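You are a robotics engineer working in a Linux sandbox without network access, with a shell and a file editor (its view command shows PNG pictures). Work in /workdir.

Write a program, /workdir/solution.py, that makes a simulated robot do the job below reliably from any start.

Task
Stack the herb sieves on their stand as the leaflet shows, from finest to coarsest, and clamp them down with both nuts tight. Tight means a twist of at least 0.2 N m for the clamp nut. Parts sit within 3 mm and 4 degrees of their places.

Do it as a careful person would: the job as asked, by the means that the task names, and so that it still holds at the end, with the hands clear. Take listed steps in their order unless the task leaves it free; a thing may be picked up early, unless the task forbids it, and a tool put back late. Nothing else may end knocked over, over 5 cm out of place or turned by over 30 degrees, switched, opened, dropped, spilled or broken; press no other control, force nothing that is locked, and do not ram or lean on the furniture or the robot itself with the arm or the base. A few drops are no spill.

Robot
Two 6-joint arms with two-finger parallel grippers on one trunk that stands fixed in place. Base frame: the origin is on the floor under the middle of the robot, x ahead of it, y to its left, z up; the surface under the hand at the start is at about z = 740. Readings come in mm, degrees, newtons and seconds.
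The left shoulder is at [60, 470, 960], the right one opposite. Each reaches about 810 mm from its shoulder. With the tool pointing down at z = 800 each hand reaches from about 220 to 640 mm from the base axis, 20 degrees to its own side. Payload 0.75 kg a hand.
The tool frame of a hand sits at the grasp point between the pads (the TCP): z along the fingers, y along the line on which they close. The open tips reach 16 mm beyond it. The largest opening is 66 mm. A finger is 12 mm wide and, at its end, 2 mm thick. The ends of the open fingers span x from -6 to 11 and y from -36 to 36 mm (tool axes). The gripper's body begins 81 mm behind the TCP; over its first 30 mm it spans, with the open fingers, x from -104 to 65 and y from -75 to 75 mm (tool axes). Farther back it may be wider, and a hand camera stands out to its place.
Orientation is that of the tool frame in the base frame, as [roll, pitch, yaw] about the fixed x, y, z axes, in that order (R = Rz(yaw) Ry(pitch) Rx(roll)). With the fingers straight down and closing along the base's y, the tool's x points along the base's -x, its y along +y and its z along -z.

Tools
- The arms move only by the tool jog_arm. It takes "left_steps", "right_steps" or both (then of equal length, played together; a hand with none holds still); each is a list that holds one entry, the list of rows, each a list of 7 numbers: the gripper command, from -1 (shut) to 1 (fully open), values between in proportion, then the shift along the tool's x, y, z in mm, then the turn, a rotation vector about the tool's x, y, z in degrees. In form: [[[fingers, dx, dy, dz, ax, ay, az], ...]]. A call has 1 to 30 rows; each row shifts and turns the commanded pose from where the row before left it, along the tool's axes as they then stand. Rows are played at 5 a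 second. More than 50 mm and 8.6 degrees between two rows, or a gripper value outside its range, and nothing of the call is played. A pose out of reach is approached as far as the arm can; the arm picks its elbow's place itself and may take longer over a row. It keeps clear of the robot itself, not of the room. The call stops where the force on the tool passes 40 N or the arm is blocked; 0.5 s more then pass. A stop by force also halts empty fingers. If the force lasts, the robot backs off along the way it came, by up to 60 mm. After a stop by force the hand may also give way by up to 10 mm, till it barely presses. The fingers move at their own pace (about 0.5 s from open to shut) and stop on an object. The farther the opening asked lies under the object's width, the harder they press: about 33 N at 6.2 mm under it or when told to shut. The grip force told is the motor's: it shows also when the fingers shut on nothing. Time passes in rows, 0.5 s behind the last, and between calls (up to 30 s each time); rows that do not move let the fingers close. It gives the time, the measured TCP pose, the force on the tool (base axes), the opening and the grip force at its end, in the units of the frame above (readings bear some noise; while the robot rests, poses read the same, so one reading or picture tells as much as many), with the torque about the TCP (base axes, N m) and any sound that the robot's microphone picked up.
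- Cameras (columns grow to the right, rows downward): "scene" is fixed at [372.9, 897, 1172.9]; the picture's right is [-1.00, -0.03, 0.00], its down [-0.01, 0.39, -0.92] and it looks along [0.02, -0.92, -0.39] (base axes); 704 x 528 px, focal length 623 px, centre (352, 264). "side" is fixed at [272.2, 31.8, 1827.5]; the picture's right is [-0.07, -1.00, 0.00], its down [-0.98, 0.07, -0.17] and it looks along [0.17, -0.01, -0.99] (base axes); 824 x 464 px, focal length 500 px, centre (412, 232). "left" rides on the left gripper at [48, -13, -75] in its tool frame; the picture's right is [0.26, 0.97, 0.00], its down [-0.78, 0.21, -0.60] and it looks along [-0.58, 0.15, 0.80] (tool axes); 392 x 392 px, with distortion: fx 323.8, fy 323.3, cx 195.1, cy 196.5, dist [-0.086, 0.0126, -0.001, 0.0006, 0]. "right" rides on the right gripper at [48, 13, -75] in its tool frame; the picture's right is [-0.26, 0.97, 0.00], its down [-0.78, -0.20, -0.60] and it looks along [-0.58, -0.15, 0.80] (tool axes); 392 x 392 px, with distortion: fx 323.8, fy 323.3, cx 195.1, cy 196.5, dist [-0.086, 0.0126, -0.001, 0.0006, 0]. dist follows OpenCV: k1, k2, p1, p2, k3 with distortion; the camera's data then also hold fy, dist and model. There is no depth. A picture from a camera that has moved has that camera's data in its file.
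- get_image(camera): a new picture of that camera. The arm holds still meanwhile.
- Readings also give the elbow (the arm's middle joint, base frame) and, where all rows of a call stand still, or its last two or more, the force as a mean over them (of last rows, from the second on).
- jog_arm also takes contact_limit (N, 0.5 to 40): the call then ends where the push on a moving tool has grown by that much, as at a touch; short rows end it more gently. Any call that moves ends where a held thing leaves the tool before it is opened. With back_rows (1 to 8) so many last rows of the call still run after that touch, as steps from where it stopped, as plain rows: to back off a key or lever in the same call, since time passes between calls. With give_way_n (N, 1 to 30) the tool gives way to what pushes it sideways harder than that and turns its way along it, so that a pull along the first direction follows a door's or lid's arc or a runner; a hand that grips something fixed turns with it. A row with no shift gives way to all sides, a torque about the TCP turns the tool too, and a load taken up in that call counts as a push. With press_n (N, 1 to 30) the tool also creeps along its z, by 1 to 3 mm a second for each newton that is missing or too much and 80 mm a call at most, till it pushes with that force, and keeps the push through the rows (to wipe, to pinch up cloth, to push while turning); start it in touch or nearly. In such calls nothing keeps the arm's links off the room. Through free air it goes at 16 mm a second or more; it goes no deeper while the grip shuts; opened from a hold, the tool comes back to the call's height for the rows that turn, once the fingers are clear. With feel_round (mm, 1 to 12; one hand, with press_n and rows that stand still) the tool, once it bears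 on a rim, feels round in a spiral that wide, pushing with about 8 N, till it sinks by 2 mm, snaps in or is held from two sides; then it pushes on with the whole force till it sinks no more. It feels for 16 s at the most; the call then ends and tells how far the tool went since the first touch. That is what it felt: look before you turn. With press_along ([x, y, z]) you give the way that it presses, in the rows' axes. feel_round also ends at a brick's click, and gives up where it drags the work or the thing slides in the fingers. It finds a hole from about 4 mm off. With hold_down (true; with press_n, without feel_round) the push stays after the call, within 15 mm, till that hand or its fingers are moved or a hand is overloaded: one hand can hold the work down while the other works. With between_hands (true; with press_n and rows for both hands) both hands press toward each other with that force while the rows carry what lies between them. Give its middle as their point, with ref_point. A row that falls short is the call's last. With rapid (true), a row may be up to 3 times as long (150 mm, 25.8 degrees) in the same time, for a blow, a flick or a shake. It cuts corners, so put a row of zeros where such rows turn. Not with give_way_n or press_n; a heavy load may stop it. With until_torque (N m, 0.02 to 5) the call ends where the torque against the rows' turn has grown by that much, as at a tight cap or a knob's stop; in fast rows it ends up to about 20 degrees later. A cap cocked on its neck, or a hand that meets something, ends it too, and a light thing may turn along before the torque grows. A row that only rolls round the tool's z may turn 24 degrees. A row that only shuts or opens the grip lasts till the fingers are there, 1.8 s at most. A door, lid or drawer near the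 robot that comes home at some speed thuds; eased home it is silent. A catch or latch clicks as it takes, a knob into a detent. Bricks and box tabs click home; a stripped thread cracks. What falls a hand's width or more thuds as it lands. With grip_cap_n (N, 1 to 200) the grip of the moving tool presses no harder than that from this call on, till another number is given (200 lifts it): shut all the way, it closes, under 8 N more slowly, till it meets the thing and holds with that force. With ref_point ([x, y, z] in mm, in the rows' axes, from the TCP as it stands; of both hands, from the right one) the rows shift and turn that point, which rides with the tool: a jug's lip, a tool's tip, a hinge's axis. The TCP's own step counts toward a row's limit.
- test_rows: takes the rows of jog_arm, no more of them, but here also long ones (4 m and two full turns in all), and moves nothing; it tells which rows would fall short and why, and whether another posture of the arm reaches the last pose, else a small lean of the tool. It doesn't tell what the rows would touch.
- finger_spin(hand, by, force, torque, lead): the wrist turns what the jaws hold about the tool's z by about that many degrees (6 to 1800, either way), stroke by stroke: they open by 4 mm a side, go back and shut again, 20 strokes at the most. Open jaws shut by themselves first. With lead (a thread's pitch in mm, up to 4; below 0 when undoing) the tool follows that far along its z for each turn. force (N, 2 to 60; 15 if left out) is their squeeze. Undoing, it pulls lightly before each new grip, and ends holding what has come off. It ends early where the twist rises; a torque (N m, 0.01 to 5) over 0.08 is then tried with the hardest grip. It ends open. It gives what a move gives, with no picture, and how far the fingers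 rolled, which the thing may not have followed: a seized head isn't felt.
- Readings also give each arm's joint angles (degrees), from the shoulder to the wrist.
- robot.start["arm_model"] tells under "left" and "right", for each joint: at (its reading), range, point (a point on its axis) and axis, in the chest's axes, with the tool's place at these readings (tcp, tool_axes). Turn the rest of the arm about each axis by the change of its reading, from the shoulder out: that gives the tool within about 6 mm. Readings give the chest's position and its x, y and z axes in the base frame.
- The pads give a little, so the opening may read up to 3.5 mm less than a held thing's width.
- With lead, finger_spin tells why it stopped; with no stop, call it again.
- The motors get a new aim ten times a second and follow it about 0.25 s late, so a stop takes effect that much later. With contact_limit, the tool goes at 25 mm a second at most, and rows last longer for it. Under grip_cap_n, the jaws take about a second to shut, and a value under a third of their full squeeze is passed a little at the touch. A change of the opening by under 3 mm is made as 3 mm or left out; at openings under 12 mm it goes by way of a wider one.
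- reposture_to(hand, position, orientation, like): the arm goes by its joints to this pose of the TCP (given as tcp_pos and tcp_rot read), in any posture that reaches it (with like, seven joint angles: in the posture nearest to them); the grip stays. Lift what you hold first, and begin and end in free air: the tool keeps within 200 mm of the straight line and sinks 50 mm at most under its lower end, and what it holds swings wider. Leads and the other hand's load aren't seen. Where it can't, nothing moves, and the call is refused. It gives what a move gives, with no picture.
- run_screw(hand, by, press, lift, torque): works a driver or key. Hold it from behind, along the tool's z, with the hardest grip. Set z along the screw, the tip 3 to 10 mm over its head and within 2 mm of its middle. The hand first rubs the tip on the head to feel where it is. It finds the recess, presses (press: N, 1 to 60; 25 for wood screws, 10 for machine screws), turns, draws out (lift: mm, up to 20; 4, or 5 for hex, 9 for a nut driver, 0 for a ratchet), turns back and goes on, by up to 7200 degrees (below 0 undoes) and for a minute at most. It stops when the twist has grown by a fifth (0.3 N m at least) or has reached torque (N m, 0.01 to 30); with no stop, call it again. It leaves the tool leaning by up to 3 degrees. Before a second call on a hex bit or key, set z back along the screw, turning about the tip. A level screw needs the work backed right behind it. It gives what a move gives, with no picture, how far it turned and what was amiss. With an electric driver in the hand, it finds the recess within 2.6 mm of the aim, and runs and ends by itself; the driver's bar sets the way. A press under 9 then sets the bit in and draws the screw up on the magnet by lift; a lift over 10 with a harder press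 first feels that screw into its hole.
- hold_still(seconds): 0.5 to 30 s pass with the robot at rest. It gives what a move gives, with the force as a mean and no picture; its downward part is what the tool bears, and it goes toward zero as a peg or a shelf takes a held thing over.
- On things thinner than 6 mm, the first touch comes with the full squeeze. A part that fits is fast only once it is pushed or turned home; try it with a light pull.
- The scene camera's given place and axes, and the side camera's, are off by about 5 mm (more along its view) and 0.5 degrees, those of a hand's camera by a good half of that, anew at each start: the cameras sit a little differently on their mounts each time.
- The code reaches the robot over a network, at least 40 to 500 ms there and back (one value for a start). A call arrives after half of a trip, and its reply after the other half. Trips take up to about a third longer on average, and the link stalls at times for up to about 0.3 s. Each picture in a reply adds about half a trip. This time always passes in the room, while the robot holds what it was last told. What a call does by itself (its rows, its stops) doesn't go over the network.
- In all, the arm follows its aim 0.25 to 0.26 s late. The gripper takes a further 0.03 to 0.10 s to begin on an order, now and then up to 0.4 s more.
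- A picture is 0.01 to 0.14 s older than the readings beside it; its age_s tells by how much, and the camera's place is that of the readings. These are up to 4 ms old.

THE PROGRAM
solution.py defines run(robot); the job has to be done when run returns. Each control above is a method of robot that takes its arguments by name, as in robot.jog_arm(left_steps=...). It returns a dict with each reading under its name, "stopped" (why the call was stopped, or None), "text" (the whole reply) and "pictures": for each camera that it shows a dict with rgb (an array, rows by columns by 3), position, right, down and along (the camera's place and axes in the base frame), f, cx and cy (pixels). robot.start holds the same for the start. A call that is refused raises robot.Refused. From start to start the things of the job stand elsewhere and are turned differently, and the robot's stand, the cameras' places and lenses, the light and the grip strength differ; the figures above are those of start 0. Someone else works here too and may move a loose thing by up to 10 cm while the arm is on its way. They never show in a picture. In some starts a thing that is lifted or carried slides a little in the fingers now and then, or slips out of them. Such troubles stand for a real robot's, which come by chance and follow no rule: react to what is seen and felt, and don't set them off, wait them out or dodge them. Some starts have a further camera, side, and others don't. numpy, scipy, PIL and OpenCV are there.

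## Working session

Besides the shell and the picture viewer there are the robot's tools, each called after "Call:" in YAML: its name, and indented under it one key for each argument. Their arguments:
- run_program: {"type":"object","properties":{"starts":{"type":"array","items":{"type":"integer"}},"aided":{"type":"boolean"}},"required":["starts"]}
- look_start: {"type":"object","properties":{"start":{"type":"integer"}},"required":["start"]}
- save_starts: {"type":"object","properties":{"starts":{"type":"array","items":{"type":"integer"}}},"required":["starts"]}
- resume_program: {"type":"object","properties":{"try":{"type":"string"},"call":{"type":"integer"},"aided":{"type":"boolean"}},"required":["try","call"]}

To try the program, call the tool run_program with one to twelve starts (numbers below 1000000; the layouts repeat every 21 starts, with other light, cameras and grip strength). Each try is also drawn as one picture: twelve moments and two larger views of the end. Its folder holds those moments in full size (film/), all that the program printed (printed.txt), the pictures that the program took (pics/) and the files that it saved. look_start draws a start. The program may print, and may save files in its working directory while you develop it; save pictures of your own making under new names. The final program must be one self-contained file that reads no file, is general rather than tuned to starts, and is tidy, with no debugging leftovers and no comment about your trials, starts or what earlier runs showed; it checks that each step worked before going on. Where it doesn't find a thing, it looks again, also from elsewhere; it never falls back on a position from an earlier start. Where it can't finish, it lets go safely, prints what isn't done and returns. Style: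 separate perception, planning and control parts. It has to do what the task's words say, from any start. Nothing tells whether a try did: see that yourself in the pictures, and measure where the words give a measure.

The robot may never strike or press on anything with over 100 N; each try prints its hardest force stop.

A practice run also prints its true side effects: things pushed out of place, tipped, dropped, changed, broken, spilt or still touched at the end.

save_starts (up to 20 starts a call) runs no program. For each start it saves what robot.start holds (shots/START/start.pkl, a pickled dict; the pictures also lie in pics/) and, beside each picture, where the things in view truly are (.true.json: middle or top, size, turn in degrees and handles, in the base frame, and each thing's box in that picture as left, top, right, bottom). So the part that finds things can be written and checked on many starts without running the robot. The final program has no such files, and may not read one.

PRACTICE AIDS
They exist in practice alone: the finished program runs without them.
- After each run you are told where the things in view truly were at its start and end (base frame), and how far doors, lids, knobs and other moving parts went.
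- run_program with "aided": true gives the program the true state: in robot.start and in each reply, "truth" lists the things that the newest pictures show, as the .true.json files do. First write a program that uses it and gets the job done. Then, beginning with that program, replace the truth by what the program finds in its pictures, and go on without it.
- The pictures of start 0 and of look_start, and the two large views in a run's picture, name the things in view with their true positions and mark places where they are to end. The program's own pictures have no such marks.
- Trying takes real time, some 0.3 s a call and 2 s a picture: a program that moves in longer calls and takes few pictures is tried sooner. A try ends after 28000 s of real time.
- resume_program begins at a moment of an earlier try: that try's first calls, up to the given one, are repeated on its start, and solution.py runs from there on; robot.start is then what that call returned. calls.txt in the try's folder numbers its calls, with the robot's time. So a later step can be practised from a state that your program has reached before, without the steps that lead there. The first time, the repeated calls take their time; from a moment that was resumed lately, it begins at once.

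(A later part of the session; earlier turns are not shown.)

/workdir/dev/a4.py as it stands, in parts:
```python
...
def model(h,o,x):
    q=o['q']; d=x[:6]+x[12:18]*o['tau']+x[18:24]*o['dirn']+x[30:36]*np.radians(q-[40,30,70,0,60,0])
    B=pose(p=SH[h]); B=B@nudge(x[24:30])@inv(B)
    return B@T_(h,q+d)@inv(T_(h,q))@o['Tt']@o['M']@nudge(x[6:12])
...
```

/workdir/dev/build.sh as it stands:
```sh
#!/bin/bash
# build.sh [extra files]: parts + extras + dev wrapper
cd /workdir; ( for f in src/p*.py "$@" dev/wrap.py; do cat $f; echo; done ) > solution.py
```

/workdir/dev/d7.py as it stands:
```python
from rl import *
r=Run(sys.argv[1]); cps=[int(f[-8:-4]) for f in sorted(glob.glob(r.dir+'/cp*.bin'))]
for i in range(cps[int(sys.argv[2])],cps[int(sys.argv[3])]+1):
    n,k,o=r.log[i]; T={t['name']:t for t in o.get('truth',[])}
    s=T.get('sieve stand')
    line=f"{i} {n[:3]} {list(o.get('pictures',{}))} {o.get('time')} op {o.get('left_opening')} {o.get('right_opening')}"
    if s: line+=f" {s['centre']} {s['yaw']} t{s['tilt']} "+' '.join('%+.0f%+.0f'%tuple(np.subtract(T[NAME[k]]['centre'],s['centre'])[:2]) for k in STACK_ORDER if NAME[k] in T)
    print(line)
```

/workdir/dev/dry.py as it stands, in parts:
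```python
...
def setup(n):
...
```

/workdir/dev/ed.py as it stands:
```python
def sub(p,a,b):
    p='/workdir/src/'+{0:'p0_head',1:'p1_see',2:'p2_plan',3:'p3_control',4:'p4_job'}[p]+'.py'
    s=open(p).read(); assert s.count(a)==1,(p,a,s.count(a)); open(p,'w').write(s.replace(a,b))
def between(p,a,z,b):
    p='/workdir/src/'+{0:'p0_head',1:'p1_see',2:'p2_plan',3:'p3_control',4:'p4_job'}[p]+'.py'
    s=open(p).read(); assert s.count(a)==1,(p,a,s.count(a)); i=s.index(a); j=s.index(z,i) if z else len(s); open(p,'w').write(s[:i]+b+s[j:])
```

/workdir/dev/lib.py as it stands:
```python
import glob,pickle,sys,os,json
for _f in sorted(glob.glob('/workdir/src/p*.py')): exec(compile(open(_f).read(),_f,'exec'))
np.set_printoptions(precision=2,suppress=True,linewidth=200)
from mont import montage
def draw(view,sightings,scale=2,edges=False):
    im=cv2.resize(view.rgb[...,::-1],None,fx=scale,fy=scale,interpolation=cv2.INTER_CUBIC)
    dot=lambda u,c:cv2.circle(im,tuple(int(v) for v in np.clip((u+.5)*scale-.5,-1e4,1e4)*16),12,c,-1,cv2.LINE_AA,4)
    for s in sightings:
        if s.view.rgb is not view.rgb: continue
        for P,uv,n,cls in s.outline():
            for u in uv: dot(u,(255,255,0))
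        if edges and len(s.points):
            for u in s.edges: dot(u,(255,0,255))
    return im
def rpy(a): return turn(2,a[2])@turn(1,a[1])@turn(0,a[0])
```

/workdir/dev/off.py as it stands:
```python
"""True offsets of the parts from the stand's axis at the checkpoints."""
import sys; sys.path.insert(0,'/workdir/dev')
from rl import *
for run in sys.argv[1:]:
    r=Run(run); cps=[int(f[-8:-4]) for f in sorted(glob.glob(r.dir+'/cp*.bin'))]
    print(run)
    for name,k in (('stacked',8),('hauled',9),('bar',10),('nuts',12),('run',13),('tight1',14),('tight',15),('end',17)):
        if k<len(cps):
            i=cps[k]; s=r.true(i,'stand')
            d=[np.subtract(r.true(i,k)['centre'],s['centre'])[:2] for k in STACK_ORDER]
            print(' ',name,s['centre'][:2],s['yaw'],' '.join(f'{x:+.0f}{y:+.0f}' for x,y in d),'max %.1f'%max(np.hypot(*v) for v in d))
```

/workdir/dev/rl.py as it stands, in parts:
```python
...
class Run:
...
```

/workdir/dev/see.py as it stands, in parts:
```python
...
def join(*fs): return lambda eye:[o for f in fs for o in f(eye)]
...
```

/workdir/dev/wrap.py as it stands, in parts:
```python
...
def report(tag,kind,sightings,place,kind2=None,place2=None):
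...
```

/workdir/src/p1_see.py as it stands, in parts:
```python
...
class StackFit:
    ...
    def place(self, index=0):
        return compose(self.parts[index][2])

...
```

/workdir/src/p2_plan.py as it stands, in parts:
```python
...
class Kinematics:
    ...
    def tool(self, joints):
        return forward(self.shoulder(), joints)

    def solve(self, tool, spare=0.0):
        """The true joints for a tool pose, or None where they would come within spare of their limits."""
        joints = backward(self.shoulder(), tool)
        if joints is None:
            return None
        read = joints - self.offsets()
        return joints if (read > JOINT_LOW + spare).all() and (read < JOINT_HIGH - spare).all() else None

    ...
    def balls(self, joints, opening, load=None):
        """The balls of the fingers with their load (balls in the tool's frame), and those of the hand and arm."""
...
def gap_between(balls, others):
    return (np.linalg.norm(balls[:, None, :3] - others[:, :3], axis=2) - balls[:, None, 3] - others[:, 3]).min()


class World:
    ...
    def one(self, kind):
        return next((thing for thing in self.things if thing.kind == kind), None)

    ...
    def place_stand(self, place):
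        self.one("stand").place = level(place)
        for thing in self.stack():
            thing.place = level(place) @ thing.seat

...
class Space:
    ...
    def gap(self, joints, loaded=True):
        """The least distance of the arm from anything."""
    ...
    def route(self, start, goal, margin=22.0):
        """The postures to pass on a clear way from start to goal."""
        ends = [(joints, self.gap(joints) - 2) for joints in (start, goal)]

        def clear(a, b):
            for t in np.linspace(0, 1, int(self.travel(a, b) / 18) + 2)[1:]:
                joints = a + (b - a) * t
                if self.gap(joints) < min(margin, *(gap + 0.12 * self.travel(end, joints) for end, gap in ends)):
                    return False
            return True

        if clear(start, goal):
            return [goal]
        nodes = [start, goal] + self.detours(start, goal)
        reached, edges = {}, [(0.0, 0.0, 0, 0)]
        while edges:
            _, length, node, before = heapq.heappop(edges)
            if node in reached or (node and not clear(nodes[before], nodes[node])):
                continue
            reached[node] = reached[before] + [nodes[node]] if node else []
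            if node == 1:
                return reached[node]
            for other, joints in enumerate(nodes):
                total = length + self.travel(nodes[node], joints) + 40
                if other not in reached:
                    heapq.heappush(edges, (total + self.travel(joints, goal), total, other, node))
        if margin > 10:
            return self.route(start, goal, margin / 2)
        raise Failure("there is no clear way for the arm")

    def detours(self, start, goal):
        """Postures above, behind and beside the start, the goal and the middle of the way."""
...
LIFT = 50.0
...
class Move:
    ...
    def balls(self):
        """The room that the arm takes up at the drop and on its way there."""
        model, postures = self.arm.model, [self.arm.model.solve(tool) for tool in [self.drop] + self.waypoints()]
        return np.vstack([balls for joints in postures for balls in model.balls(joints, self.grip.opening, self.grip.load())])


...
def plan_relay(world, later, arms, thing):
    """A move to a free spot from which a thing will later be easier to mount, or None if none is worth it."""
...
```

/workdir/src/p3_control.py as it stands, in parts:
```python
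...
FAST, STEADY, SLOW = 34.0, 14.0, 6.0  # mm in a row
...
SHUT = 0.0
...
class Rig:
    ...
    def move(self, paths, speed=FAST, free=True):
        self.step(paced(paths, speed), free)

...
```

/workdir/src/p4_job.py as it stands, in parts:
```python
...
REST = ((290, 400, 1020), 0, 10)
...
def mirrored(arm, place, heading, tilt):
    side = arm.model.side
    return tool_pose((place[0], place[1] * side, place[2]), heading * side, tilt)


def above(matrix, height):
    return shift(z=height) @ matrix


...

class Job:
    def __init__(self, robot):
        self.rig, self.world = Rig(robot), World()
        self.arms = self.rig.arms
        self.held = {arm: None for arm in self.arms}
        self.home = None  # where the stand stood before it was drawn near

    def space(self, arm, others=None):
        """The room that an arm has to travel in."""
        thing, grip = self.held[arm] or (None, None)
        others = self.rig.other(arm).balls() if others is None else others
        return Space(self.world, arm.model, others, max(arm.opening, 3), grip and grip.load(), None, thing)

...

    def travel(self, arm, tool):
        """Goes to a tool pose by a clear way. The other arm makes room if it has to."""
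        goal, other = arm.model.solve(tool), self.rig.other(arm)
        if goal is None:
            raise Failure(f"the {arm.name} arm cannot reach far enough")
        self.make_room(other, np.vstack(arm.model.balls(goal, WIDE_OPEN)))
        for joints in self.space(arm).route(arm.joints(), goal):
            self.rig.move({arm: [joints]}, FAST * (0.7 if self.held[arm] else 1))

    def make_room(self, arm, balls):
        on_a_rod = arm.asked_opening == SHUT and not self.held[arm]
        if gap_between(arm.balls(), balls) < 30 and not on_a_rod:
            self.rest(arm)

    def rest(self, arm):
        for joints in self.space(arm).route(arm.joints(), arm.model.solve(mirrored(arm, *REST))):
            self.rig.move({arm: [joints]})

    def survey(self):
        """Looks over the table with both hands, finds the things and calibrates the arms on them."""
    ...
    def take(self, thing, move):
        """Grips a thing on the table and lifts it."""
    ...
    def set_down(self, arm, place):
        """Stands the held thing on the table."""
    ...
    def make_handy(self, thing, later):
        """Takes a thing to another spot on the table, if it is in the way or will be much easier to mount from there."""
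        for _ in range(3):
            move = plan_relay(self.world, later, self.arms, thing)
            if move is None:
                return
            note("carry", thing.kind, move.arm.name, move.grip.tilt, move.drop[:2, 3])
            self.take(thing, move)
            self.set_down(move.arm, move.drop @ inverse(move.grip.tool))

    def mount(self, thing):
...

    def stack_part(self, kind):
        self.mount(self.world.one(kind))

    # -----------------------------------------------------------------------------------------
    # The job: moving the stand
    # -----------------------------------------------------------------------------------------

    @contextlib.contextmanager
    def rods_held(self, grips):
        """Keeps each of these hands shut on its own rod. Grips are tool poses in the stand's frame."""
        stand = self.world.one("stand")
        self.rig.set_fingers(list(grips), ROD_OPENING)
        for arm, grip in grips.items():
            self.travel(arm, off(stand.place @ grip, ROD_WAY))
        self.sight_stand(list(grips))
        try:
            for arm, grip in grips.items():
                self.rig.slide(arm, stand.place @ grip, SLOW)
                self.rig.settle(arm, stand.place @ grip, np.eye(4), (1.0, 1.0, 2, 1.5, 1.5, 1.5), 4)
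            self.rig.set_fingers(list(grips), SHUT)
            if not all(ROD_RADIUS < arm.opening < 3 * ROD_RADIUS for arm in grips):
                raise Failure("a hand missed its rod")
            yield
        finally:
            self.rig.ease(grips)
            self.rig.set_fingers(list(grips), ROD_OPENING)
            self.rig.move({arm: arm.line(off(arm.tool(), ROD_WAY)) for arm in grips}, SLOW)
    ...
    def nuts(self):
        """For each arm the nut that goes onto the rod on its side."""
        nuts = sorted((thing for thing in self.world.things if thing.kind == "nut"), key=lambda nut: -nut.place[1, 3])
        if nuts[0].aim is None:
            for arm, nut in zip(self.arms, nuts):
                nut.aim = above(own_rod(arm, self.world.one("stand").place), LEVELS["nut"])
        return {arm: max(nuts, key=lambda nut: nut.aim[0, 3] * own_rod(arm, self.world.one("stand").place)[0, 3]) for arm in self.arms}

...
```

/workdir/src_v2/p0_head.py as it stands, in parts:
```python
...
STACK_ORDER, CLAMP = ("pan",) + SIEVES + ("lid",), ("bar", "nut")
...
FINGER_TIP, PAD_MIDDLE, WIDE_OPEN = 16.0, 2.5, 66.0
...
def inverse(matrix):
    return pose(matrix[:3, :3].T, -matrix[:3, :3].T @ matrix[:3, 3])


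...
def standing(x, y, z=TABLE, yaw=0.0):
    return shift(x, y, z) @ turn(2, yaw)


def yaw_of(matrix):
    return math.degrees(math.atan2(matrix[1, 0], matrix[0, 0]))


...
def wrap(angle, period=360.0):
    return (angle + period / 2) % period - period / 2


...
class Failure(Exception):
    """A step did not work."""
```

```bash
cd /workdir/dev; cat > d9.py <<'E'
from dry import *
job,calls,notes=setup(2); w=job.world
for t in w.things: print(t.kind,t.place[:2,3],end='; ')
st=w.one('stand'); job.nuts(); nut=job.nuts()[job.arms[1]]
for t in w.things:
    if t.kind in STACK_ORDER+('bar',): t.seat=t.aim
w.place_stand(standing(375,0,yaw=yaw_of(st.place)))
m=plan_relay(w,w,job.arms,nut); arm=m.arm; print(m.cost,m.drop[:3,3])
job.held[arm]=nut,m.grip; arm.opening=25
sp=job.space(arm); a=arm.model.solve(above(m.pick,LIFT)); b=arm.model.solve(above(m.drop,LIFT))
print(a,b,sp.gap(a),sp.gap(b),len(sp.detours(a,b)))
print([round(sp.gap(a+(b-a)*t)) for t in np.linspace(0,1,20)])
for d in sp.detours(a,b): print(arm.model.tool(d)[:3,3].round(),round(sp.gap(d)),end=';')
E
python3 d9.py
```

```text
pan [ 324. -124.]; green [320. 238.]; red [412. 426.]; blue [ 434. -393.]; yellow [641. 330.]; purple [674. 194.]; orange [321.  56.]; lid [ 591. -227.]; bar [420.  71.]; nut [523. 320.]; nut [610.  84.]; stand [520.  80.]; 2.194802205657797 [ 290.09 -158.72  762.24]
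[-35.07  53.96  58.01   0.    33.02  -0.  ] [-65.18  56.68  52.58 -24.44  41.85  42.92] 45.999999999999886 10.963522960029707 66
[46, 45, 45, 44, 44, 29, 14, 1, -10, -15, -24, -33, -42, -36, -48, -34, -25, -15, -5, 11]
[609.  85. 852.] 86;[609.  85. 912.] 128;[609.  85. 992.] 144;[560. 119. 812.] 46;[560. 119. 852.] 78;[560. 119. 912.] 86;[560. 119. 992.] 131;[ 560.  119. 1082.] 170;[486. 171. 812.] 46;[486. 171. 852.] 54;[486. 171. 912.] 67;[486. 171. 992.] 118;[ 486.  171. 1082.] 175;[549.  85. 812.] 46;[549.  85. 852.] 60;[549.  85. 912.] 73;[549.  85. 992.] 113;[ 549.   85. 1082.] 165;[459.  85. 992.] 66;[ 459.   85. 1082.] 129;[609. 145. 812.] 46;[609. 145. 852.] 86;[609. 145. 912.] 138;[609. 145. 992.] 161;[ 609.  145. 1082.] 154;[609. 235. 812.] 46;[609. 235. 852.] 86;[609. 235. 912.] 146;[609. 235. 992.] 174;[ 609.  235. 1082.] 174;[ 290. -159.  852.] 11;[ 290. -159.  912.] 33;[ 290. -159.  992.] 93;[ 269. -102.  912.] 27;[ 269. -102.  992.] 87;[ 269. -102. 1082.] 145;[239. -18. 912.] 38;[239. -18. 992.] 109;[ 239.  -18. 1082.] 167;[ 230. -159.  912.] 38;[ 230. -159.  992.] 117;[ 140. -159.  912.] 38;[ 140. -159.  992.] 118;[ 140. -159. 1082.] 156;[290. -99. 912.] 13;[290. -99. 992.] 71;[ 290.  -99. 1082.] 132;[290.  -9. 912.] 17;[290.  -9. 992.] 69;[ 290.   -9. 1082.] 137;[469. -59. 909.] 14;[469. -59. 989.] 71;[432. -12. 989.] 47;[ 432.  -12. 1079.] 121;[ 377.   59. 1079.] 99;[409. -59. 989.] 24;[ 409.  -59. 1079.] 103;[319. -59. 909.] 14;[319. -59. 989.] 41;[ 319.  -59. 1079.] 110;[469.   1. 909.] 14;[469.   1. 989.] 66;[ 469.    1. 1079.] 141;[469.  91. 909.] 29;[469.  91. 989.] 76;[ 469.   91. 1079.] 133;
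```

```bash
cd /workdir/dev; cat > e.py <<'E'
from ed import *
between(4,'    def travel(','    def rest(','''    def travel(self, arm, tool):
        """Goes to a tool pose by a clear way. The other arm makes room if it has to, and is free to."""
        goal, other = arm.model.solve(tool), self.rig.other(arm)
        if goal is None:
            raise Failure(f"the {arm.name} arm cannot reach far enough")
        way = None
        if gap_between(other.balls(), np.vstack(arm.model.balls(goal, WIDE_OPEN))) > 30:
            way = self.space(arm).route(arm.joints(), goal)
        if way is None and (self.held[other] or other.asked_opening != SHUT):
            self.rest(other)
        self.follow(arm, way or self.space(arm).route(arm.joints(), goal))

    def follow(self, arm, way):
        if way is None:
            raise Failure(f"there is no clear way for the {arm.name} arm")
        for joints in way:
            self.rig.move({arm: [joints]}, FAST * (0.7 if self.held[arm] else 1))

''')
sub(4,'''        for joints in self.space(arm).route(arm.joints(), arm.model.solve(mirrored(arm, *REST))):
            self.rig.move({arm: [joints]})
''','''        self.follow(arm, self.space(arm).route(arm.joints(), arm.model.solve(mirrored(arm, *REST))))
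''')
sub(2,'''        if margin > 10:
            return self.route(start, goal, margin / 2)
        raise Failure("there is no clear way for the arm")
''','''        return self.route(start, goal, margin / 2) if margin > 10 else None
''')
sub(2,'''"""The postures to pass on a clear way from start to goal."""''','''"""The postures to pass on a clear way from start to goal, or None."""''')
sub(4,'''            self.take(thing, move)
            self.set_down(''','''            self.take(thing, move)
            thing.failed[move.arm.name, move.grip.tilt, move.grip.side] += 1
            self.set_down(''')
E
python3 e.py; export OMP_NUM_THREADS=1 OPENBLAS_NUM_THREADS=1; python3 dry.py all 2 | sed 's/left/L/g; s/right/R/g; s/\. /,/g; s/\.\]/]/g; s/  */ /g'; cd ..; dev/build.sh
```

```text
2 [421, 2983] carry bar L 0 [430,240]; carry pan R 0 [ 420,-232]; carry orange L 0 [412,341]; carry nut L 46 [ 300,-196]
```

```bash
cd /workdir/dev; cat > e.py <<'E'
from ed import *
sub(4,'''            self.take(thing, move)
            thing.failed[move.arm.name, move.grip.tilt, move.grip.side] += 1
            self.set_down(move.arm, move.drop @ inverse(move.grip.tool))
''','''            self.take(thing, move)
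            with on_trial(thing, move):
                self.set_down(move.arm, move.drop @ inverse(move.grip.tool))
''')
sub(4,'''class Job:
''','''@contextlib.contextmanager
def on_trial(thing, move):
    """Counts a failure against the move's arm and grip, so that the next plan rather takes others."""
    try:
        yield
    except Failure:
        thing.failed[move.arm.name, move.grip.tilt, move.grip.side] += 1
        raise


class Job:
''')
E
python3 e.py; cd ..; dev/build.sh; python3 -c "import solution"
```

```text
(no output)
```

Call:
run_program:
  starts: [2,6,4]
  aided: true

```text
start 2: the program ran to its end; ended at 1526 s after 911 calls; force stops 0; side effects: none; picture: runs/030_start2/film.png
truly, at the start (base frame, mm): catch pan middle [324.0, -124.0, 753.0], turned -150.0 degrees; green sieve middle [320.0, 238.0, 753.0], turned 168.0 degrees; red sieve middle [412.0, 426.0, 753.0], turned 42.0 degrees; blue sieve middle [434.0, -393.0, 753.0], turned 66.0 degrees; yellow sieve middle [641.0, 330.0, 753.0], turned -109.0 degrees; purple sieve middle [674.0, 194.0, 753.0], turned -169.0 degrees; orange sieve middle [321.0, 56.0, 753.0], turned 58.0 degrees; sieve lid middle [591.0, -227.0, 753.0], turned 108.0 degrees; clamp bar middle [420.0, 71.0, 755.0], turned -88.0 degrees; clamp nut middle [523.0, 320.0, 749.0], turned -60.0 degrees; clamp nut middle [610.0, 84.0, 749.0], turned 88.0 degrees; sieve stand middle [520.0, 80.0, 847.0], turned -90.0 degrees
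truly, at the end (base frame, mm): catch pan middle [518.0, 72.0, 772.0], turned -108.0 degrees; green sieve middle [518.0, 73.0, 791.0], turned 98.0 degrees; red sieve middle [517.0, 72.0, 810.0], turned -25.0 degrees; blue sieve middle [518.0, 73.0, 829.0], turned 150.0 degrees; yellow sieve middle [518.0, 73.0, 848.0], turned -129.0 degrees; purple sieve middle [519.0, 73.0, 867.0], turned -159.0 degrees; orange sieve middle [519.0, 73.0, 886.0], turned 38.0 degrees; sieve lid middle [519.0, 74.0, 905.0], turned 143.0 degrees; clamp bar middle [518.0, 72.0, 917.0], turned -90.0 degrees; clamp nut middle [517.0, 136.0, 942.0], turned -86.0 degrees; clamp nut middle [518.0, 8.0, 941.0], turned 23.0 degrees
The sieves are stacked and clamped.
calls 911 pics 237 cpu 186

start 6: the program ran to its end; ended at 1708 s after 1023 calls; force stops 1, the hardest at 40 N; side effects: none; picture: runs/030_start6/film.png
truly, at the start (base frame, mm): catch pan middle [670.0, -123.0, 753.0], turned 94.0 degrees; green sieve middle [489.0, -18.0, 753.0], turned 100.0 degrees; red sieve middle [374.0, 161.0, 753.0], turned -52.0 degrees; blue sieve middle [594.0, -368.0, 753.0], turned -60.0 degrees; yellow sieve middle [650.0, 98.0, 753.0], turned -161.0 degrees; purple sieve middle [342.0, -50.0, 753.0], turned 20.0 degrees; orange sieve middle [382.0, -326.0, 753.0], turned -83.0 degrees; sieve lid middle [385.0, -481.0, 753.0], turned 159.0 degrees; clamp bar middle [362.0, -201.0, 755.0], turned -177.0 degrees; clamp nut middle [569.0, -30.0, 749.0], turned 24.0 degrees; clamp nut middle [305.0, -146.0, 749.0], turned 64.0 degrees; sieve stand middle [520.0, -170.0, 847.0], turned -90.0 degrees
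truly, at the end (base frame, mm): catch pan middle [514.0, -156.0, 772.0], turned 85.0 degrees; green sieve middle [514.0, -156.0, 791.0], turned 85.0 degrees; red sieve middle [514.0, -156.0, 810.0], turned -41.0 degrees; blue sieve middle [514.0, -157.0, 829.0], turned 18.0 degrees; yellow sieve middle [514.0, -157.0, 848.0], turned -146.0 degrees; purple sieve middle [514.0, -156.0, 867.0], turned 102.0 degrees; orange sieve middle [514.0, -156.0, 886.0], turned -8.0 degrees; sieve lid middle [514.0, -156.0, 905.0], turned -91.0 degrees; clamp bar middle [515.0, -155.0, 917.0], turned -89.0 degrees; clamp nut middle [513.0, -92.0, 942.0], turned -114.0 degrees; clamp nut middle [515.0, -220.0, 941.0], turned 59.0 degrees; sieve stand middle [514.0, -156.0, 847.0], turned -89.0 degrees; cooling coil middle [340.0, 750.0, 793.0], turned -90.0 degrees; tall tripod middle [535.0, 665.0, 789.0], turned -90.0 degrees; parts block middle [340.0, 750.0, 750.0], turned -90.0 degrees
142   ! an arm cannot reach far enough
982   ! a move was stopped: stopped in row 8 (left hand): the force on the tool passed its limit at 40 N (the readings are from after the stop); the commanded pose is now the measured one
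991   ! the stack does not look right
997   ! the stack does not look right
1003   ! the stack does not look right
1009   ! the stack does not look right
1015   ! the stack does not look right
1021   ! the stack does not look right
Stopped because the stack does not look right. Not done: check the stack, take the hands away.
calls 1023 pics 263 cpu 198

start 4: the program ran to its end; ended at 1355 s after 887 calls; force stops 0; side effects: none; picture: runs/030_start4/film.png
truly, at the start (base frame, mm): catch pan middle [392.0, -332.0, 753.0], turned 104.0 degrees; green sieve middle [328.0, 108.0, 753.0], turned 91.0 degrees; red sieve middle [472.0, 303.0, 753.0], turned 167.0 degrees; blue sieve middle [659.0, -319.0, 753.0], turned 37.0 degrees; yellow sieve middle [566.0, 466.0, 753.0], turned -156.0 degrees; purple sieve middle [697.0, 203.0, 753.0], turned 13.0 degrees; orange sieve middle [385.0, -181.0, 753.0], turned 7.0 degrees; sieve lid middle [609.0, -167.0, 753.0], turned 68.0 degrees; clamp bar middle [377.0, -43.0, 755.0], turned 139.0 degrees; clamp nut middle [558.0, 245.0, 749.0], turned 82.0 degrees; clamp nut middle [527.0, -324.0, 749.0], turned -99.0 degrees; sieve stand middle [570.0, 30.0, 847.0], turned -90.0 degrees
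truly, at the end (base frame, mm): catch pan middle [566.0, 26.0, 772.0], turned 169.0 degrees; green sieve middle [566.0, 25.0, 791.0], turned 51.0 degrees; red sieve middle [566.0, 25.0, 810.0], turned 94.0 degrees; blue sieve middle [566.0, 25.0, 829.0], turned 55.0 degrees; yellow sieve middle [566.0, 25.0, 848.0], turned 146.0 degrees; purple sieve middle [567.0, 25.0, 867.0], turned 18.0 degrees; orange sieve middle [567.0, 24.0, 886.0], turned 32.0 degrees; sieve lid middle [567.0, 25.0, 905.0], turned 106.0 degrees; clamp bar middle [567.0, 24.0, 917.0], turned -88.0 degrees; clamp nut middle [563.0, 89.0, 942.0], turned -83.0 degrees; clamp nut middle [568.0, -39.0, 941.0], turned -111.0 degrees
53   ! the bar has moved
The sieves are stacked and clamped.
calls 887 pics 237 cpu 172
```

```bash
cd /workdir/dev; sed -i "s/(('stacked',8),('hauled',9),('bar',10)/(('stacked',9),('bar',10)/" off.py; python3 off.py 030_start2 030_start6 030_start4 | grep -vE 'run|bar|tight1'; cd ../runs; for s in 2 6 4; do grep '# end' 030_start$s/report.txt | head -1| python3 -c "
import sys,ast
for l in sys.stdin:
    v=ast.literal_eval(l[l.index('['):]); print(' '.join('(%+.1f %+.1f)'%tuple(x[:2]) for x in v[::-1]))"; done; awk '$1>=100&&$1<=175||$1>=940&&$1<=992' 030_start6/report.txt | cut -c1-150;  for s in 2 6 4; do awk '/# bar /{p=1} p&&/# cp/{exit} p' 030_start$s/report.txt | grep -E 'held|#' | cut -c1-120; done
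```

```text
030_start2
  stacked [381.0, 2.0] -94.0 +0-1 +0-1 +0-1 +0-1 +0+0 +0+1 +0+1 +0+1 max 1.0
  nuts [381.0, 2.0] -94.0 +0-1 +0+0 +0-1 +0+0 +0+0 +0+1 +0+1 +0+1 max 1.0
  tight [382.0, 1.0] -96.0 +0+0 +0+0 +0+0 +1+0 +1+1 +1+1 +2+1 +2+1 max 2.2
  end [517.0, 72.0] -90.0 +1+0 +1+1 +0+0 +1+1 +1+1 +2+1 +2+1 +2+2 max 2.8
030_start6
  stacked [371.0, 0.0] -85.0 +0+0 +0+0 +0+0 +0-1 +0-1 +0+0 +0+0 +0+0 max 1.0
  nuts [371.0, 0.0] -85.0 +0+0 +0+0 +0+0 +0-1 +0-1 +0+0 +0+0 -1+0 max 1.0
  tight [372.0, 1.0] -85.0 +1+0 +1+0 +1+0 +1-1 +1-1 +1+0 +0+0 +1+0 max 1.4
030_start4
  stacked [369.0, -1.0] -90.0 +0+1 +0+0 +0+0 +0+0 +0+1 +0+0 +1-1 +0+0 max 1.4
  nuts [369.0, -1.0] -90.0 +1+1 +0+0 +0+0 +0+0 +1+1 +1+0 +1-1 +0+0 max 1.4
  tight [374.0, 1.0] -92.0 +1+0 +1-1 +1-1 +0-1 +1+0 +1-1 +2-2 +2-1 max 2.8
  end [566.0, 25.0] -88.0 +0+1 +0+0 +0+0 +0+0 +0+0 +1+0 +1-1 +1+0 max 1.4
(-0.1 -0.1) (+0.1 -0.3) (-0.4 +0.0) (-0.2 -0.5) (+0.8 -0.7) (+0.7 -1.2) (+0.7 -1.5) (+0.9 -1.4) (-0.3 -0.7) (+0.1 +0.3) (-0.4 +0.1)
(+0.8 +0.8) (+2.2 -0.3) (-0.1 -0.2) (-0.5 -0.8) (-1.3 -0.7) (-0.8 -1.1) (+0.8 +0.6) (-0.6 +0.5) (+0.2 -0.2) (+0.3 -0.0) (-0.6 +0.2)
(+0.4 -0.5) (-0.3 -0.6) (-0.2 -0.3) (-0.7 -0.0) (+0.1 -0.5) (-0.8 -0.8) (-1.4 -0.9) (-0.9 -0.9) (-0.1 -1.0) (-0.2 -0.3) (-0.4 +0.1)
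102  hand purple 29/42 all 29/42 | err [ 4.2 -4.1  2.6] at [472.0, -351.0, 800.0] tilt 1
108 # carry nut left 46 [501.5 144.3]
111  confirm nut 126/143 all 126/143 | err [ 2.2 -4.8  0.3] at [569.0, -30.0, 749.0] tilt 0
119  hand nut 74/98 all 74/98 | err [ 4.8 -4.3 -0.7] at [495.0, 144.0, 800.0] tilt 0
125 # haul [411.5 -43.7] [(110, 50), (90, 50)]
131  stand stand 3/3 all 406/525 | err [ 2.8 -5.4  0.5] at [520.0, -170.0, 847.0] tilt 0
139 #   draw [ 0.5  4.6  0.   0.   0.  -4.9]
140 #   draw [ 1.2  4.1  0.   0.   0.  -4.5]
142 #   ! an arm cannot reach far enough
142 # haul [375.   0.] [(90, 50), (90, 50)]
150  stand stand 0/0 all 499/610 | err [ 3.2 -3.9  0.2] at [407.0, -43.0, 847.0] tilt 0
156 #   draw [-0.3  3.6  0.   0.   0.  -4.2]
157 #   draw [-0.3  3.5  0.   0.   0.  -4. ]
158 #   draw [-0.2  3.3  0.   0.   0.  -3.8]
159 #   draw [-0.2  3.2  0.   0.   0.  -3.7]
164  stand stand 0/0 all 396/523 | err [ 4.  -3.5 -0.4] at [371.0, 0.0, 847.0] tilt 0
164 # cp
164 # pan right 41 -1
167  confirm pan 111/140 all 111/140 | err [ 2.3 -5.7  0.9] at [670.0, -123.0, 753.0] tilt 0
946  stand stand 0/0 all 805/1204 | err [ 4.6 -4.3 -0.6] at [372.0, 1.0, 847.0] tilt 0
955 #   draw [  7.1 -10.5   0.    0.    0.    4.9]
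956 #   draw [ 0.4 -4.7  0.   0.   0.   3.1]
957 #   draw [-2.2 -1.9  0.   0.   0.   2.6]
958 #   draw [-2.4 -2.1  0.   0.   0.   2.8]
963  stand stand 0/0 all 729/1094 | err [ 3.4 -5.3  0.1] at [482.0, -118.0, 847.0] tilt 0
963 # haul [ 521.1 -174.8] [(110, 50), (75, 55)]
970  stand stand 13/27 all 664/1091 | err [ 4.2 -6.  -0. ] at [482.0, -118.0, 847.0] tilt 0
976 #   draw [  5.1 -11.2   0.    0.    0.    7. ]
977 #   draw [-0.6 -6.   0.   0.   0.   6. ]
978 #   draw [-2.7 -5.7  0.   0.   0.   4.9]
982 #   ! a move was stopped: stopped in row 8 (left hand): the force on the tool passed its limit at 40 N (the readings are from after the stop); the
982 # cp
991  end stand 30/68 all 561/1651 | err [  9.3 -13.6  -0.1] at [514.0, -156.0, 847.0] tilt 0
991 # end [[-0.6, 0.2, -0.3, 0.2, -0.3, -0.0], [0.3, -0.0, -0.3, 0.2, 0.5, -0.0], [0.2, -0.2, -1.7, 0.7, 0.5, -0.1], [-0.6, 0.5, 0.0, -0.1, -0.1, 0.0]
991 #   ! the stack does not look right
450 # bar left 20 0
467  held bar 38/38 all 379/543 rel [ -0.7   1.9 202. ] lean 0.2 | err [ 0.1 -0.1 -1.5] tilt 0
467 #   in 40.1 [ 1.9  1.2 40.  -0.2 -0.1 -0.3]
470  held bar 39/39 all 389/550 rel [ -0.3   0.4 202.8] lean 0.3 | err [-0.5 -0.5 -0.7] tilt 0
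474  held bar 37/38 all 362/523 rel [  0.1  -0.4 196.5] lean 0.1 | err [-0.  -0.3 -1. ] tilt 0
477  held bar 38/39 all 336/489 rel [  0.5  -0.1 185.6] lean 0.3 | err [-0.6 -0.  -0.9] tilt 0
477 #   in 23.7 [ 0.1 -0.3 23.6  0.3  0.1  0. ]
480  held bar 36/38 all 298/442 rel [  0.3  -0.8 161.3] lean 0.2 | err [ 0.1 -0.8 -1.2] tilt 0
480 #   in -0.5 [-0.8  0.1 -0.7  0.2 -0.2  0. ]
473 # bar right 20 0
490  held bar 50/51 all 423/555 rel [  0.   -0.6 205.2] lean 0.6 | err [ 0.8 -0.6 -0.3] tilt 0
490 #   in 43.3 [-0.6  0.3 43.2 -0.5  0.1 -0.8]
492  held bar 50/51 all 420/557 rel [ -0.   -0.7 205.4] lean 0.4 | err [ 0.7  0.3 -0.1] tilt 0
503  held bar 49/50 all 397/548 rel [  0.4   0.  197.4] lean 0.8 | err [ 0.3 -0.2 -1.1] tilt 1
506  held bar 50/50 all 380/525 rel [  0.7  -0.5 185.9] lean 0.8 | err [-0.1 -0.5 -0.6] tilt 1
506 #   in 24.2 [-0.4 -0.6 23.9  0.8 -0.3 -0.2]
509  held bar 39/40 all 332/464 rel [  1.1   1.  163.3] lean 0.5 | err [-0.1  0.  -0.2] tilt 0
509 #   in 1.4 [ 1.  -1.   1.3 -0.5 -0.1 -0.3]
420 # bar right 10 0
440  held bar 46/50 all 430/537 rel [  1.9  -2.6 204.1] lean 0.8 | err [-0.1 -0.2 -1.4] tilt 1
440 #   in 42.8 [-2.1 -2.1 42.1 -0.4  0.7 -0.1]
443  held bar 45/50 all 435/549 rel [  0.9  -0.7 202.2] lean 0.2 | err [-0.1 -0.4 -0.3] tilt 1
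454  held bar 47/50 all 421/543 rel [  0.1  -0.7 193.2] lean 0.3 | err [ 0.  -0.4 -1.3] tilt 0
460  held bar 45/50 all 424/538 rel [  0.3  -1.  196.2] lean 0.2 | err [ 0.2 -0.6 -1.3] tilt 0
463  held bar 46/50 all 403/516 rel [  0.2  -0.  188.4] lean 0.7 | err [ 0.9 -0.7 -1.1] tilt 0
463 #   in 26.6 [ 0.7  0.1 26.4 -0.7 -0.2  0.2]
466  held bar 35/37 all 327/447 rel [ -0.1   0.1 164.2] lean 0.5 | err [ 0.6 -0.4 -1.3] tilt 0
466 #   in 2.4 [ 0.9  0.4  2.2 -0.4  0.2  0.3]
469  held bar 34/35 all 327/441 rel [  0.2  -0.7 166. ] lean 1.2 | err [ 0.8 -0.4 -1.5] tilt 0
469 #   in 4.2 [-0.  -0.   4.  -1.2 -0.1  0.3]
472  held bar 43/43 all 344/448 rel [  0.2  -0.9 161.1] lean 0.5 | err [ 0.2 -0.6 -0.4] tilt 1
472 #   in -0.9 [-0.3  0.  -0.9  0.5 -0.  -0.2]
```

```bash
cd /workdir/dev; for s in 2 4; do python3 d7.py 030_start$s 12 15 | awk '{k=""; for(i=NF-12;i<=NF;i++)k=k" "$i; if(k!=p)print $1,$6,$7,k; p=k}' | sed 's/\.0//g; s/, 847//'; grep -E '# +(twist|cp)' ../runs/030_start$s/report.txt | tail -32| awk '{printf "%s %.2f; ",$1,$4}'; echo; done
```

```text
588 65.9 40.2  [381, 2] -94 t0 +0-1 +0+0 +0-1 +0+0 +0+0 +0+1 +0+1 +0+1
595 65.9 7.6  [381, 2] -94 t0 +0-1 +0-1 +0-1 +0+0 +0+0 +0+1 +0+1 +0+1
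609 24.3 7.6  [381, 2] -94 t0 +0-1 +0-1 +0-1 +0-1 +0+0 +0+1 +0+1 +0+1
620 25.1 7.6  [381, 2] -94 t0 +0-1 +0-1 +0-1 +0-1 +0+0 +0+0 +0+1 +0+1
621 24.6 7.8  [381, 2] -95 t0 +1-1 +1+0 +0-1 +0+0 +0+1 +1+1 +0+1 -1+1
622 50.5 7.8  [381, 2] -95 t0 +1-1 +1-1 +0-1 +1-1 +1+0 +1+0 +1+0 +1+1
632 25.4 7.8  [381, 2] -95 t0 +1-1 +1-1 +0-1 +0-1 +0+0 +1+0 +1+1 +0+1
633 50.5 7.8  [381, 2] -95 t0 +1-1 +1-1 +0-1 +0-1 +1+0 +1+0 +1+0 +1+1
642 25.4 7.8  [381, 2] -95 t0 +1-1 +1-1 +0-1 +1-1 +1+0 +1+0 +1+0 +1+1
643 24.6 7.8  [381, 2] -95 t0 +1-1 +1-1 +0-1 +0-1 +1+0 +1+0 +1+0 +1+1
654 24.3 7.8  [381, 2] -95 t0 +1-1 +1-1 +0-1 +0-1 +0+0 +1+0 +1+0 +0+1
655 50.5 7.8  [381, 2] -95 t0 +1-1 +1-1 +0-1 +0-1 +1+0 +1+0 +1+0 +1+1
664 25.1 7.8  [381, 1] -95 t0 +1+0 +1+0 +0+0 +1+0 +1+1 +1+1 +1+1 +1+2
665 24.6 7.8  [381, 2] -95 t0 +1-1 +1-1 +1-1 +1-1 +1+0 +1+1 +1+1 +0+1
666 50.5 7.8  [382, 2] -96 t0 +0-1 +0-1 +0-1 +0-1 +0+0 +1+0 +1+0 +0+1
675 25.4 7.8  [382, 1] -95 t0 +0+0 +0+0 +0+0 +0+0 +0+1 +1+1 +1+1 +1+2
676 25.4 7.8  [382, 1] -96 t0 +0+0 +0+0 +0+0 +0+0 +0+1 +1+1 +1+1 +1+2
690 7.6 27.8  [382, 2] -96 t0 +0-1 +0-1 +0-1 +0-1 +0+0 +1+0 +1+0 +1+1
705 7.6 24.6  [382, 1] -96 t0 +0+0 +0+0 +0+0 +0+0 +0+1 +1+1 +1+1 +1+2
706 7.6 24.6  [382, 1] -96 t0 +0-1 +0+0 +0-1 +0+0 +1+1 +1+1 +2+1 +1+1
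712 7.6 25.4  [382, 1] -96 t0 +0-1 +0+0 +0-1 +0+0 +1+0 +1+1 +2+1 +1+1
718 7.6 50.5  [382, 1] -96 t0 +0-1 +0+0 +0-1 +0+0 +1+1 +1+1 +2+1 +1+1
723 7.6 25.4  [382, 1] -96 t0 +0+0 +0+0 +0-1 +0+0 +1+1 +1+1 +2+1 +1+1
724 7.6 25.4  [382, 1] -96 t0 +0-1 +0+0 +0-1 +0+0 +1+0 +1+1 +2+1 +1+1
737 7.6 50.5  [382, 1] -96 t0 +0-1 +0+0 +0-1 +0+0 +1+1 +1+1 +2+1 +1+1
741 7.6 24.3  [382, 1] -96 t0 +0+0 +0+0 +0-1 +0+0 +1+1 +1+1 +2+1 +1+1
753 7.6 24.3  [382, 1] -96 t0 +0-1 +0+0 +0-1 +0+0 +1+0 +1+1 +2+1 +1+1
761 7.6 25.4  [382, 1] -96 t0 +0-1 +0+0 +0-1 +1+0 +1+0 +1+1 +2+1 +1+1
772 7.6 24.8  [382, 1] -96 t0 +0-1 +0+0 +0-1 +0+0 +1+0 +1+1 +2+1 +1+1
787 7.6 24.6  [382, 1] -96 t0 +0-1 +0+0 +0-1 +1+0 +1+0 +2+1 +2+1 +1+1
791 7.6 24.6  [382, 1] -96 t0 +0-1 +0+0 +0-1 +1+0 +1+0 +2+1 +2+1 +2+1
792 7.6 24.6  [382, 1] -96 t0 +0-1 +0+0 +0-1 +1+0 +1+0 +2+1 +2+1 +1+1
793 7.6 24.6  [382, 1] -96 t0 +0-1 +0+0 +0-1 +1+0 +1+0 +2+1 +2+1 +2+1
794 7.6 24.6  [382, 1] -96 t0 +0-1 +1+0 +0-1 +1+0 +1+0 +2+0 +2+1 +2+1
796 7.6 49.7  [382, 1] -96 t0 +0-1 +0+0 +0-1 +1+0 +1+0 +2+0 +2+1 +1+1
797 7.6 49.7  [382, 1] -96 t0 +0-1 +0+0 +0-1 +1+0 +1+0 +2+0 +2+0 +1+1
808 49.7 7.8  [382, 1] -96 t0 +0-1 +0+0 +0-1 +1+0 +1+0 +2+0 +2+1 +1+1
809 49.7 7.8  [382, 1] -96 t0 +0+0 +0+0 +0-1 +1+0 +1+0 +2+0 +2+1 +1+1
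815 49.4 7.8  [382, 1] -96 t0 +0+0 +0+0 +0-1 +1+0 +1+0 +2+1 +2+1 +2+1
816 49.7 7.8  [382, 1] -96 t0 +0+0 +1+0 +0-1 +1+0 +1+0 +2+1 +2+1 +2+1
825 25.1 7.8  [382, 1] -96 t0 +1+0 +1+0 +0-1 +1+0 +1+0 +2+1 +2+1 +2+1
836 50 7.8  [382, 1] -96 t0 +0+0 +1+0 +0-1 +1+0 +1+0 +2+1 +2+1 +2+1
840 24.6 7.8  [382, 1] -96 t0 +0+0 +1+0 +0+0 +1+0 +1+1 +2+1 +2+1 +2+1
843 24.3 7.8  [382, 1] -96 t0 +0+0 +0+0 +0+0 +1+0 +1+1 +2+1 +2+1 +2+1
845 24.3 7.8  [382, 1] -96 t0 +0+0 +0+0 +0+0 +1+0 +1+1 +1+1 +2+1 +2+1
864 25.4 7.8  [383, 1] -95 t0 +0+0 +0+1 -1+0 +0+0 +0+1 +1+1 +1+1 +1+1
874 50.5 7.8  [383, 1] -95 t0 +0+0 +0+1 -1+0 +0+1 +0+1 +1+1 +1+1 +1+1
827 0.14; 828 0.15; 829 0.07; 830 0.12; 831 0.15; 840 0.15; 841 0.09; 842 0.17; 843 0.17; 844 0.17; 845 0.14; 846 0.16; 847 0.18; 848 0.18; 849 0.16; 850 0.18; 851 0.21; 852 0.22; 853 0.21; 865 0.25; 866 0.27; 867 0.28; 868 0.27; 869 0.27; 870 0.33; 871 0.31; 872 0.36; 873 0.39; 878 0.00; 901 0.00; 909 0.00; 911 0.00; 
572 65.5 39.6  [369, -1] -90 t0 +1+1 +0+0 +0+0 +0+0 +1+1 +1+0 +1-1 +0+0
578 65.5 7.5  [369, -1] -90 t0 +1+1 +1+0 +0+0 +0+0 +1+1 +1+0 +1-1 +0+0
591 24.5 7.5  [369, -1] -90 t0 +1+1 +1+0 +0+0 +0+0 +1+1 +1+0 +1-1 +1+0
600 24.9 7.5  [369, -1] -90 t0 +1+1 +1+0 +0+0 +0+0 +1+1 +1+0 +1-1 +0+0
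601 24.5 7.7  [371, 0] -92 t0 +1+1 +1+0 +0+1 +0+1 +1+1 +1+0 +1+0 +1+0
613 24.5 7.7  [372, 1] -93 t0 +1+0 +1+0 +0+0 +0+0 +1+0 +0+0 +1-1 +0+0
614 50.5 7.7  [372, 1] -93 t0 +1+0 +1+0 +0+0 +0+0 +1+0 +1+0 +1-1 +0+0
622 25.5 7.7  [372, 1] -93 t0 +1+0 +1+0 +0+0 +0+0 +1+0 +1+0 +1-1 +1+0
623 25.5 7.7  [373, 1] -93 t0 +0+1 +0+0 +0+0 -1+0 +0+0 +0+0 +0-1 +0+0
628 50.5 7.7  [373, 1] -93 t0 +0+1 +0+0 +0+0 +0+0 +0+0 +0+0 +0-1 +0+0
629 24.9 7.7  [373, 1] -93 t0 +0+0 +0+0 +0+0 +0+0 +0+0 +0+0 +0-1 +0+0
632 49.6 7.7  [373, 1] -93 t0 +0+1 +0+0 +0+0 +0+0 +0+0 +0+0 +0-1 +0+0
655 7.6 27.7  [373, 1] -93 t0 +0+1 +0+0 +0+0 +0+0 +0+1 +0+0 +0-1 +0+0
671 7.6 24.5  [374, 1] -92 t0 +0+0 +0-1 +0+0 +0+0 +0+0 +0-1 +0-1 +0-1
717 7.6 25.3  [374, 1] -92 t0 +0+0 +0-1 +0+0 +0+0 +0+0 +0-1 +0-2 +0-1
728 7.6 25.4  [374, 1] -92 t0 +0+0 +0-1 +0+0 +0+0 +0+0 +0-1 +1-2 +0-1
758 7.6 25.6  [374, 1] -92 t0 +0+0 +0-1 +0-1 +0+0 +0+0 +0-1 +1-2 +0-1
760 7.6 25.6  [374, 1] -92 t0 +0+0 +0-1 +0-1 +0-1 +0+0 +0-1 +1-2 +0-1
761 7.6 25.4  [374, 1] -92 t0 +0+0 +0-1 +0-1 +0-1 +0+0 +0-1 +1-2 +1-1
772 7.6 25  [374, 0] -92 t0 +1+1 +1+0 +0+0 +0+0 +1+1 +1+0 +1-1 +1+0
773 7.6 24.6  [374, 0] -92 t0 +1+1 +1+0 +0+0 +0+0 +1+0 +1+0 +1-1 +1+0
778 7.6 49.7  [374, 1] -92 t0 +1+0 +1-1 +0-1 +0-1 +1-1 +1-1 +1-2 +1-1
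801 25.6 7.7  [374, 1] -92 t0 +1+0 +1-1 +0-1 +0-1 +1-1 +1-1 +1-2 +1-2
814 24.5 7.7  [374, 1] -92 t0 +1+0 +1-1 +0-1 +0-1 +1-1 +1-1 +1-2 +1-1
815 24.5 7.7  [374, 1] -92 t0 +1+0 +1-1 +1-1 +0-1 +1-1 +1-1 +1-2 +1-1
816 24.5 7.7  [374, 1] -92 t0 +1+0 +1-1 +1-1 +0-1 +1-1 +1-1 +2-2 +1-1
817 24.5 7.7  [374, 1] -92 t0 +1+0 +1-1 +1-1 +0-1 +1-1 +1-1 +2-2 +2-1
821 50.5 7.7  [374, 1] -92 t0 +1+0 +1-1 +1-1 +0-1 +1+0 +1-1 +2-2 +2-1
761 0.08; 762 0.18; 773 0.26; 774 0.29; 775 0.32; 776 0.48; 781 0.00; 801 0.10; 802 0.11; 803 0.19; 804 -0.01; 815 0.16; 816 0.18; 817 0.16; 818 0.16; 819 0.22; 820 0.18; 828 0.21; 829 0.26; 830 0.23; 831 0.26; 832 0.28; 833 0.30; 834 0.29; 835 0.23; 836 0.05; 847 0.38; 848 0.44; 853 0.00; 877 0.00; 885 0.00; 887 0.00; 
```

```bash
cd /workdir/dev; cat > d10.py <<'E'
from rl import *
for run in sys.argv[1:]:
    r=Run(run); T=[(int(l.split()[0]),l.split()[3]) for l in open(r.dir+'/report.txt') if '#   twist' in l]
    prev=None; out=[]
    for i,tw in T:
        n,k,o=r.log[i]; side='left' if 'left_steps' in k else 'right'; sg=1 if side=='left' else -1
        N=sorted([t for t in o['truth'] if t['name']=='clamp nut'],key=lambda t:-sg*t['centre'][1])
        Np=sorted([t for t in r.log[i-1][2].get('truth',[]) if t['name']=='clamp nut'],key=lambda t:-sg*t['centre'][1])
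        b=[t for t in o['truth'] if t['name']=='clamp bar']
        if side!=prev: out.append('\n '+side); prev=side
        d=-wrap(N[0]['yaw']-Np[0]['yaw']) if N and Np else math.nan
        out.append(f"{tw[:4]}/{d:.0f}"+(f"z{N[0]['centre'][2]-940:.0f}t{b[0]['tilt']}" if b and N else ''))
    print(run,' '.join(out))
print(N[0])
E
python3 d10.py 030_start2 030_start4 030_start6 029_start5 029_start1
```

```text
030_start2 
 right 0.05/20z2t0 0.00/20z2t0 0.05/21z2t0 0.05/19z2t0 0.05/21z2t0 0.06/21z2t0 0.03/20z2t0 0.06/21z2t1 0.07/21z2t1 0.04/19z1t1 0.07/21z1t1 0.12/19z1t1 0.26/20z1t1 0.29/9z1t1 0.40/10z1t1 
 left 0.07/20z3t1 0.14/20z3t1 0.12/10z3t1 0.08/20z3t1 0.09/20z3t1 0.14/20z3t1 0.08/10z3t1 0.13/20z3t1 0.15/10z3t1 0.06/10z3t1 0.12/20z3t1 0.14/20z3t1 0.15/10z3t1 0.09/9z3t1 0.16/20z3t1 0.16/9z3t1 0.16/10z2t1 0.13/10z2t1 0.16/10z2t1 0.18/10z2t0 0.17/10z2t0 0.16/10z2t0 0.18/10z2t0 0.21/10z2t0 0.22/9z2t0 0.20/10z2t0 0.24/5z2t0 0.26/10z2t0 0.27/10z2t0 0.26/9z2t0 0.27/10z2t0 0.32/9z2t0 0.30/10z2t0 0.35/9z2t0 0.38/10z2t0
030_start4 
 right 0.07/20z2t0 0.04/19z2t0 0.08/20z2t0 0.07/21z2t0 0.02/19z2t0 0.05/21z2t0 0.09/19z2t0 0.03/20z2t0 0.00/20z2t0 0.07/19z2t0 0.08/20z2t0 0.08/16z2t0 0.18/7z2t0 0.25/12z1t0 0.29/9z1t1 0.31/9z1t1 0.47/8z1t1 
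 left 0.09/19z3t0 0.11/19z2t0 0.18/20z2t0 -0.0/-0z2t0 0.15/18z2t0 0.17/10z2t0 0.16/9z2t0 0.16/10z2t0 0.22/10z2t0 0.18/9z2t0 0.21/19z2t0 0.25/9z2t0 0.23/10z2t0 0.25/10z2t0 0.27/10z2t0 0.30/9z2t0 0.28/10z2t0 0.23/1z2t0 0.05/-0z2t0 0.37/13z2t0 0.43/8z2t0
030_start6 
 right 0.04/20z2t0 0.07/20z2t0 0.06/19z2t0 0.03/20z2t0 0.06/20z2t0 0.07/20z2t0 0.09/20z2t0 0.08/20z2t0 0.10/20z2t0 0.11/17z2t0 0.22/19z2t0 0.29/9z2t0 0.20/5z1t0 0.12/-0z1t0 0.06/1z1t0 0.32/6z1t0 0.32/11z1t0 0.19/-0z1t0 0.27/1z1t0 0.17/-0z1t0 0.05/-0z1t0 0.36/2z1t0 0.18/-0z1t0 0.26/1z1t0 0.18/-0z1t0 0.09/-0z1t0 0.34/1z1t0 0.29/-0z1t0 
 left 0.09/10z2t0 0.13/18z2t0 0.14/9z2t0 0.18/10z2t0 0.16/9z2t0 0.19/10z2t0 0.16/12z2t0 0.25/10z2t0 0.23/9z2t0 0.21/8z2t0 0.27/9z2t0 0.31/9z2t0 0.34/10z2t0 0.36/9z2t0
029_start5 
 right 0.07/19z2t0 0.09/20z2t0 0.07/21z2t0 0.03/20z2t0 0.07/20z2t0 0.06/20z2t0 0.07/20z2t0 0.07/20z2t0 0.13/20z2t0 0.23/9z2t0 0.23/10z2t0 0.21/9z2t0 0.35/9z1t0 0.47/9z1t0 
 left 0.11/14z2t0 0.08/20z2t0 0.18/19z2t0 0.18/9z2t0 0.22/10z2t0 0.23/10z2t0 0.24/10z2t0 0.30/9z2t0 0.31/9z2t0 0.39/10z2t0
029_start1 
 right 0.09/20z2t0 0.05/20z2t0 0.05/20z2t0 0.04/20z2t0 0.08/21z2t0 0.10/20z2t0 0.08/20z2t0 0.15/19z2t0 0.21/10z2t0 0.25/9z2t0 0.28/9z2t0 0.40/10z1t0 0.49/9z1t0 
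 left 0.13/18z2t0 0.09/9z2t0 0.15/20z2t0 0.16/9z2t0 0.21/10z2t0 0.26/10z2t0 0.28/9z2t0 0.27/9z2t0 0.32/9z2t0 0.41/9z2t0
{'name': 'clamp nut', 'centre': [370.0, 70.0, 942.0], 'size': [27.0, 25.0, 18.0], 'yaw': -109.0, 'tilt': 0, 'foot_top_z': [933.0, 951.0]}
```

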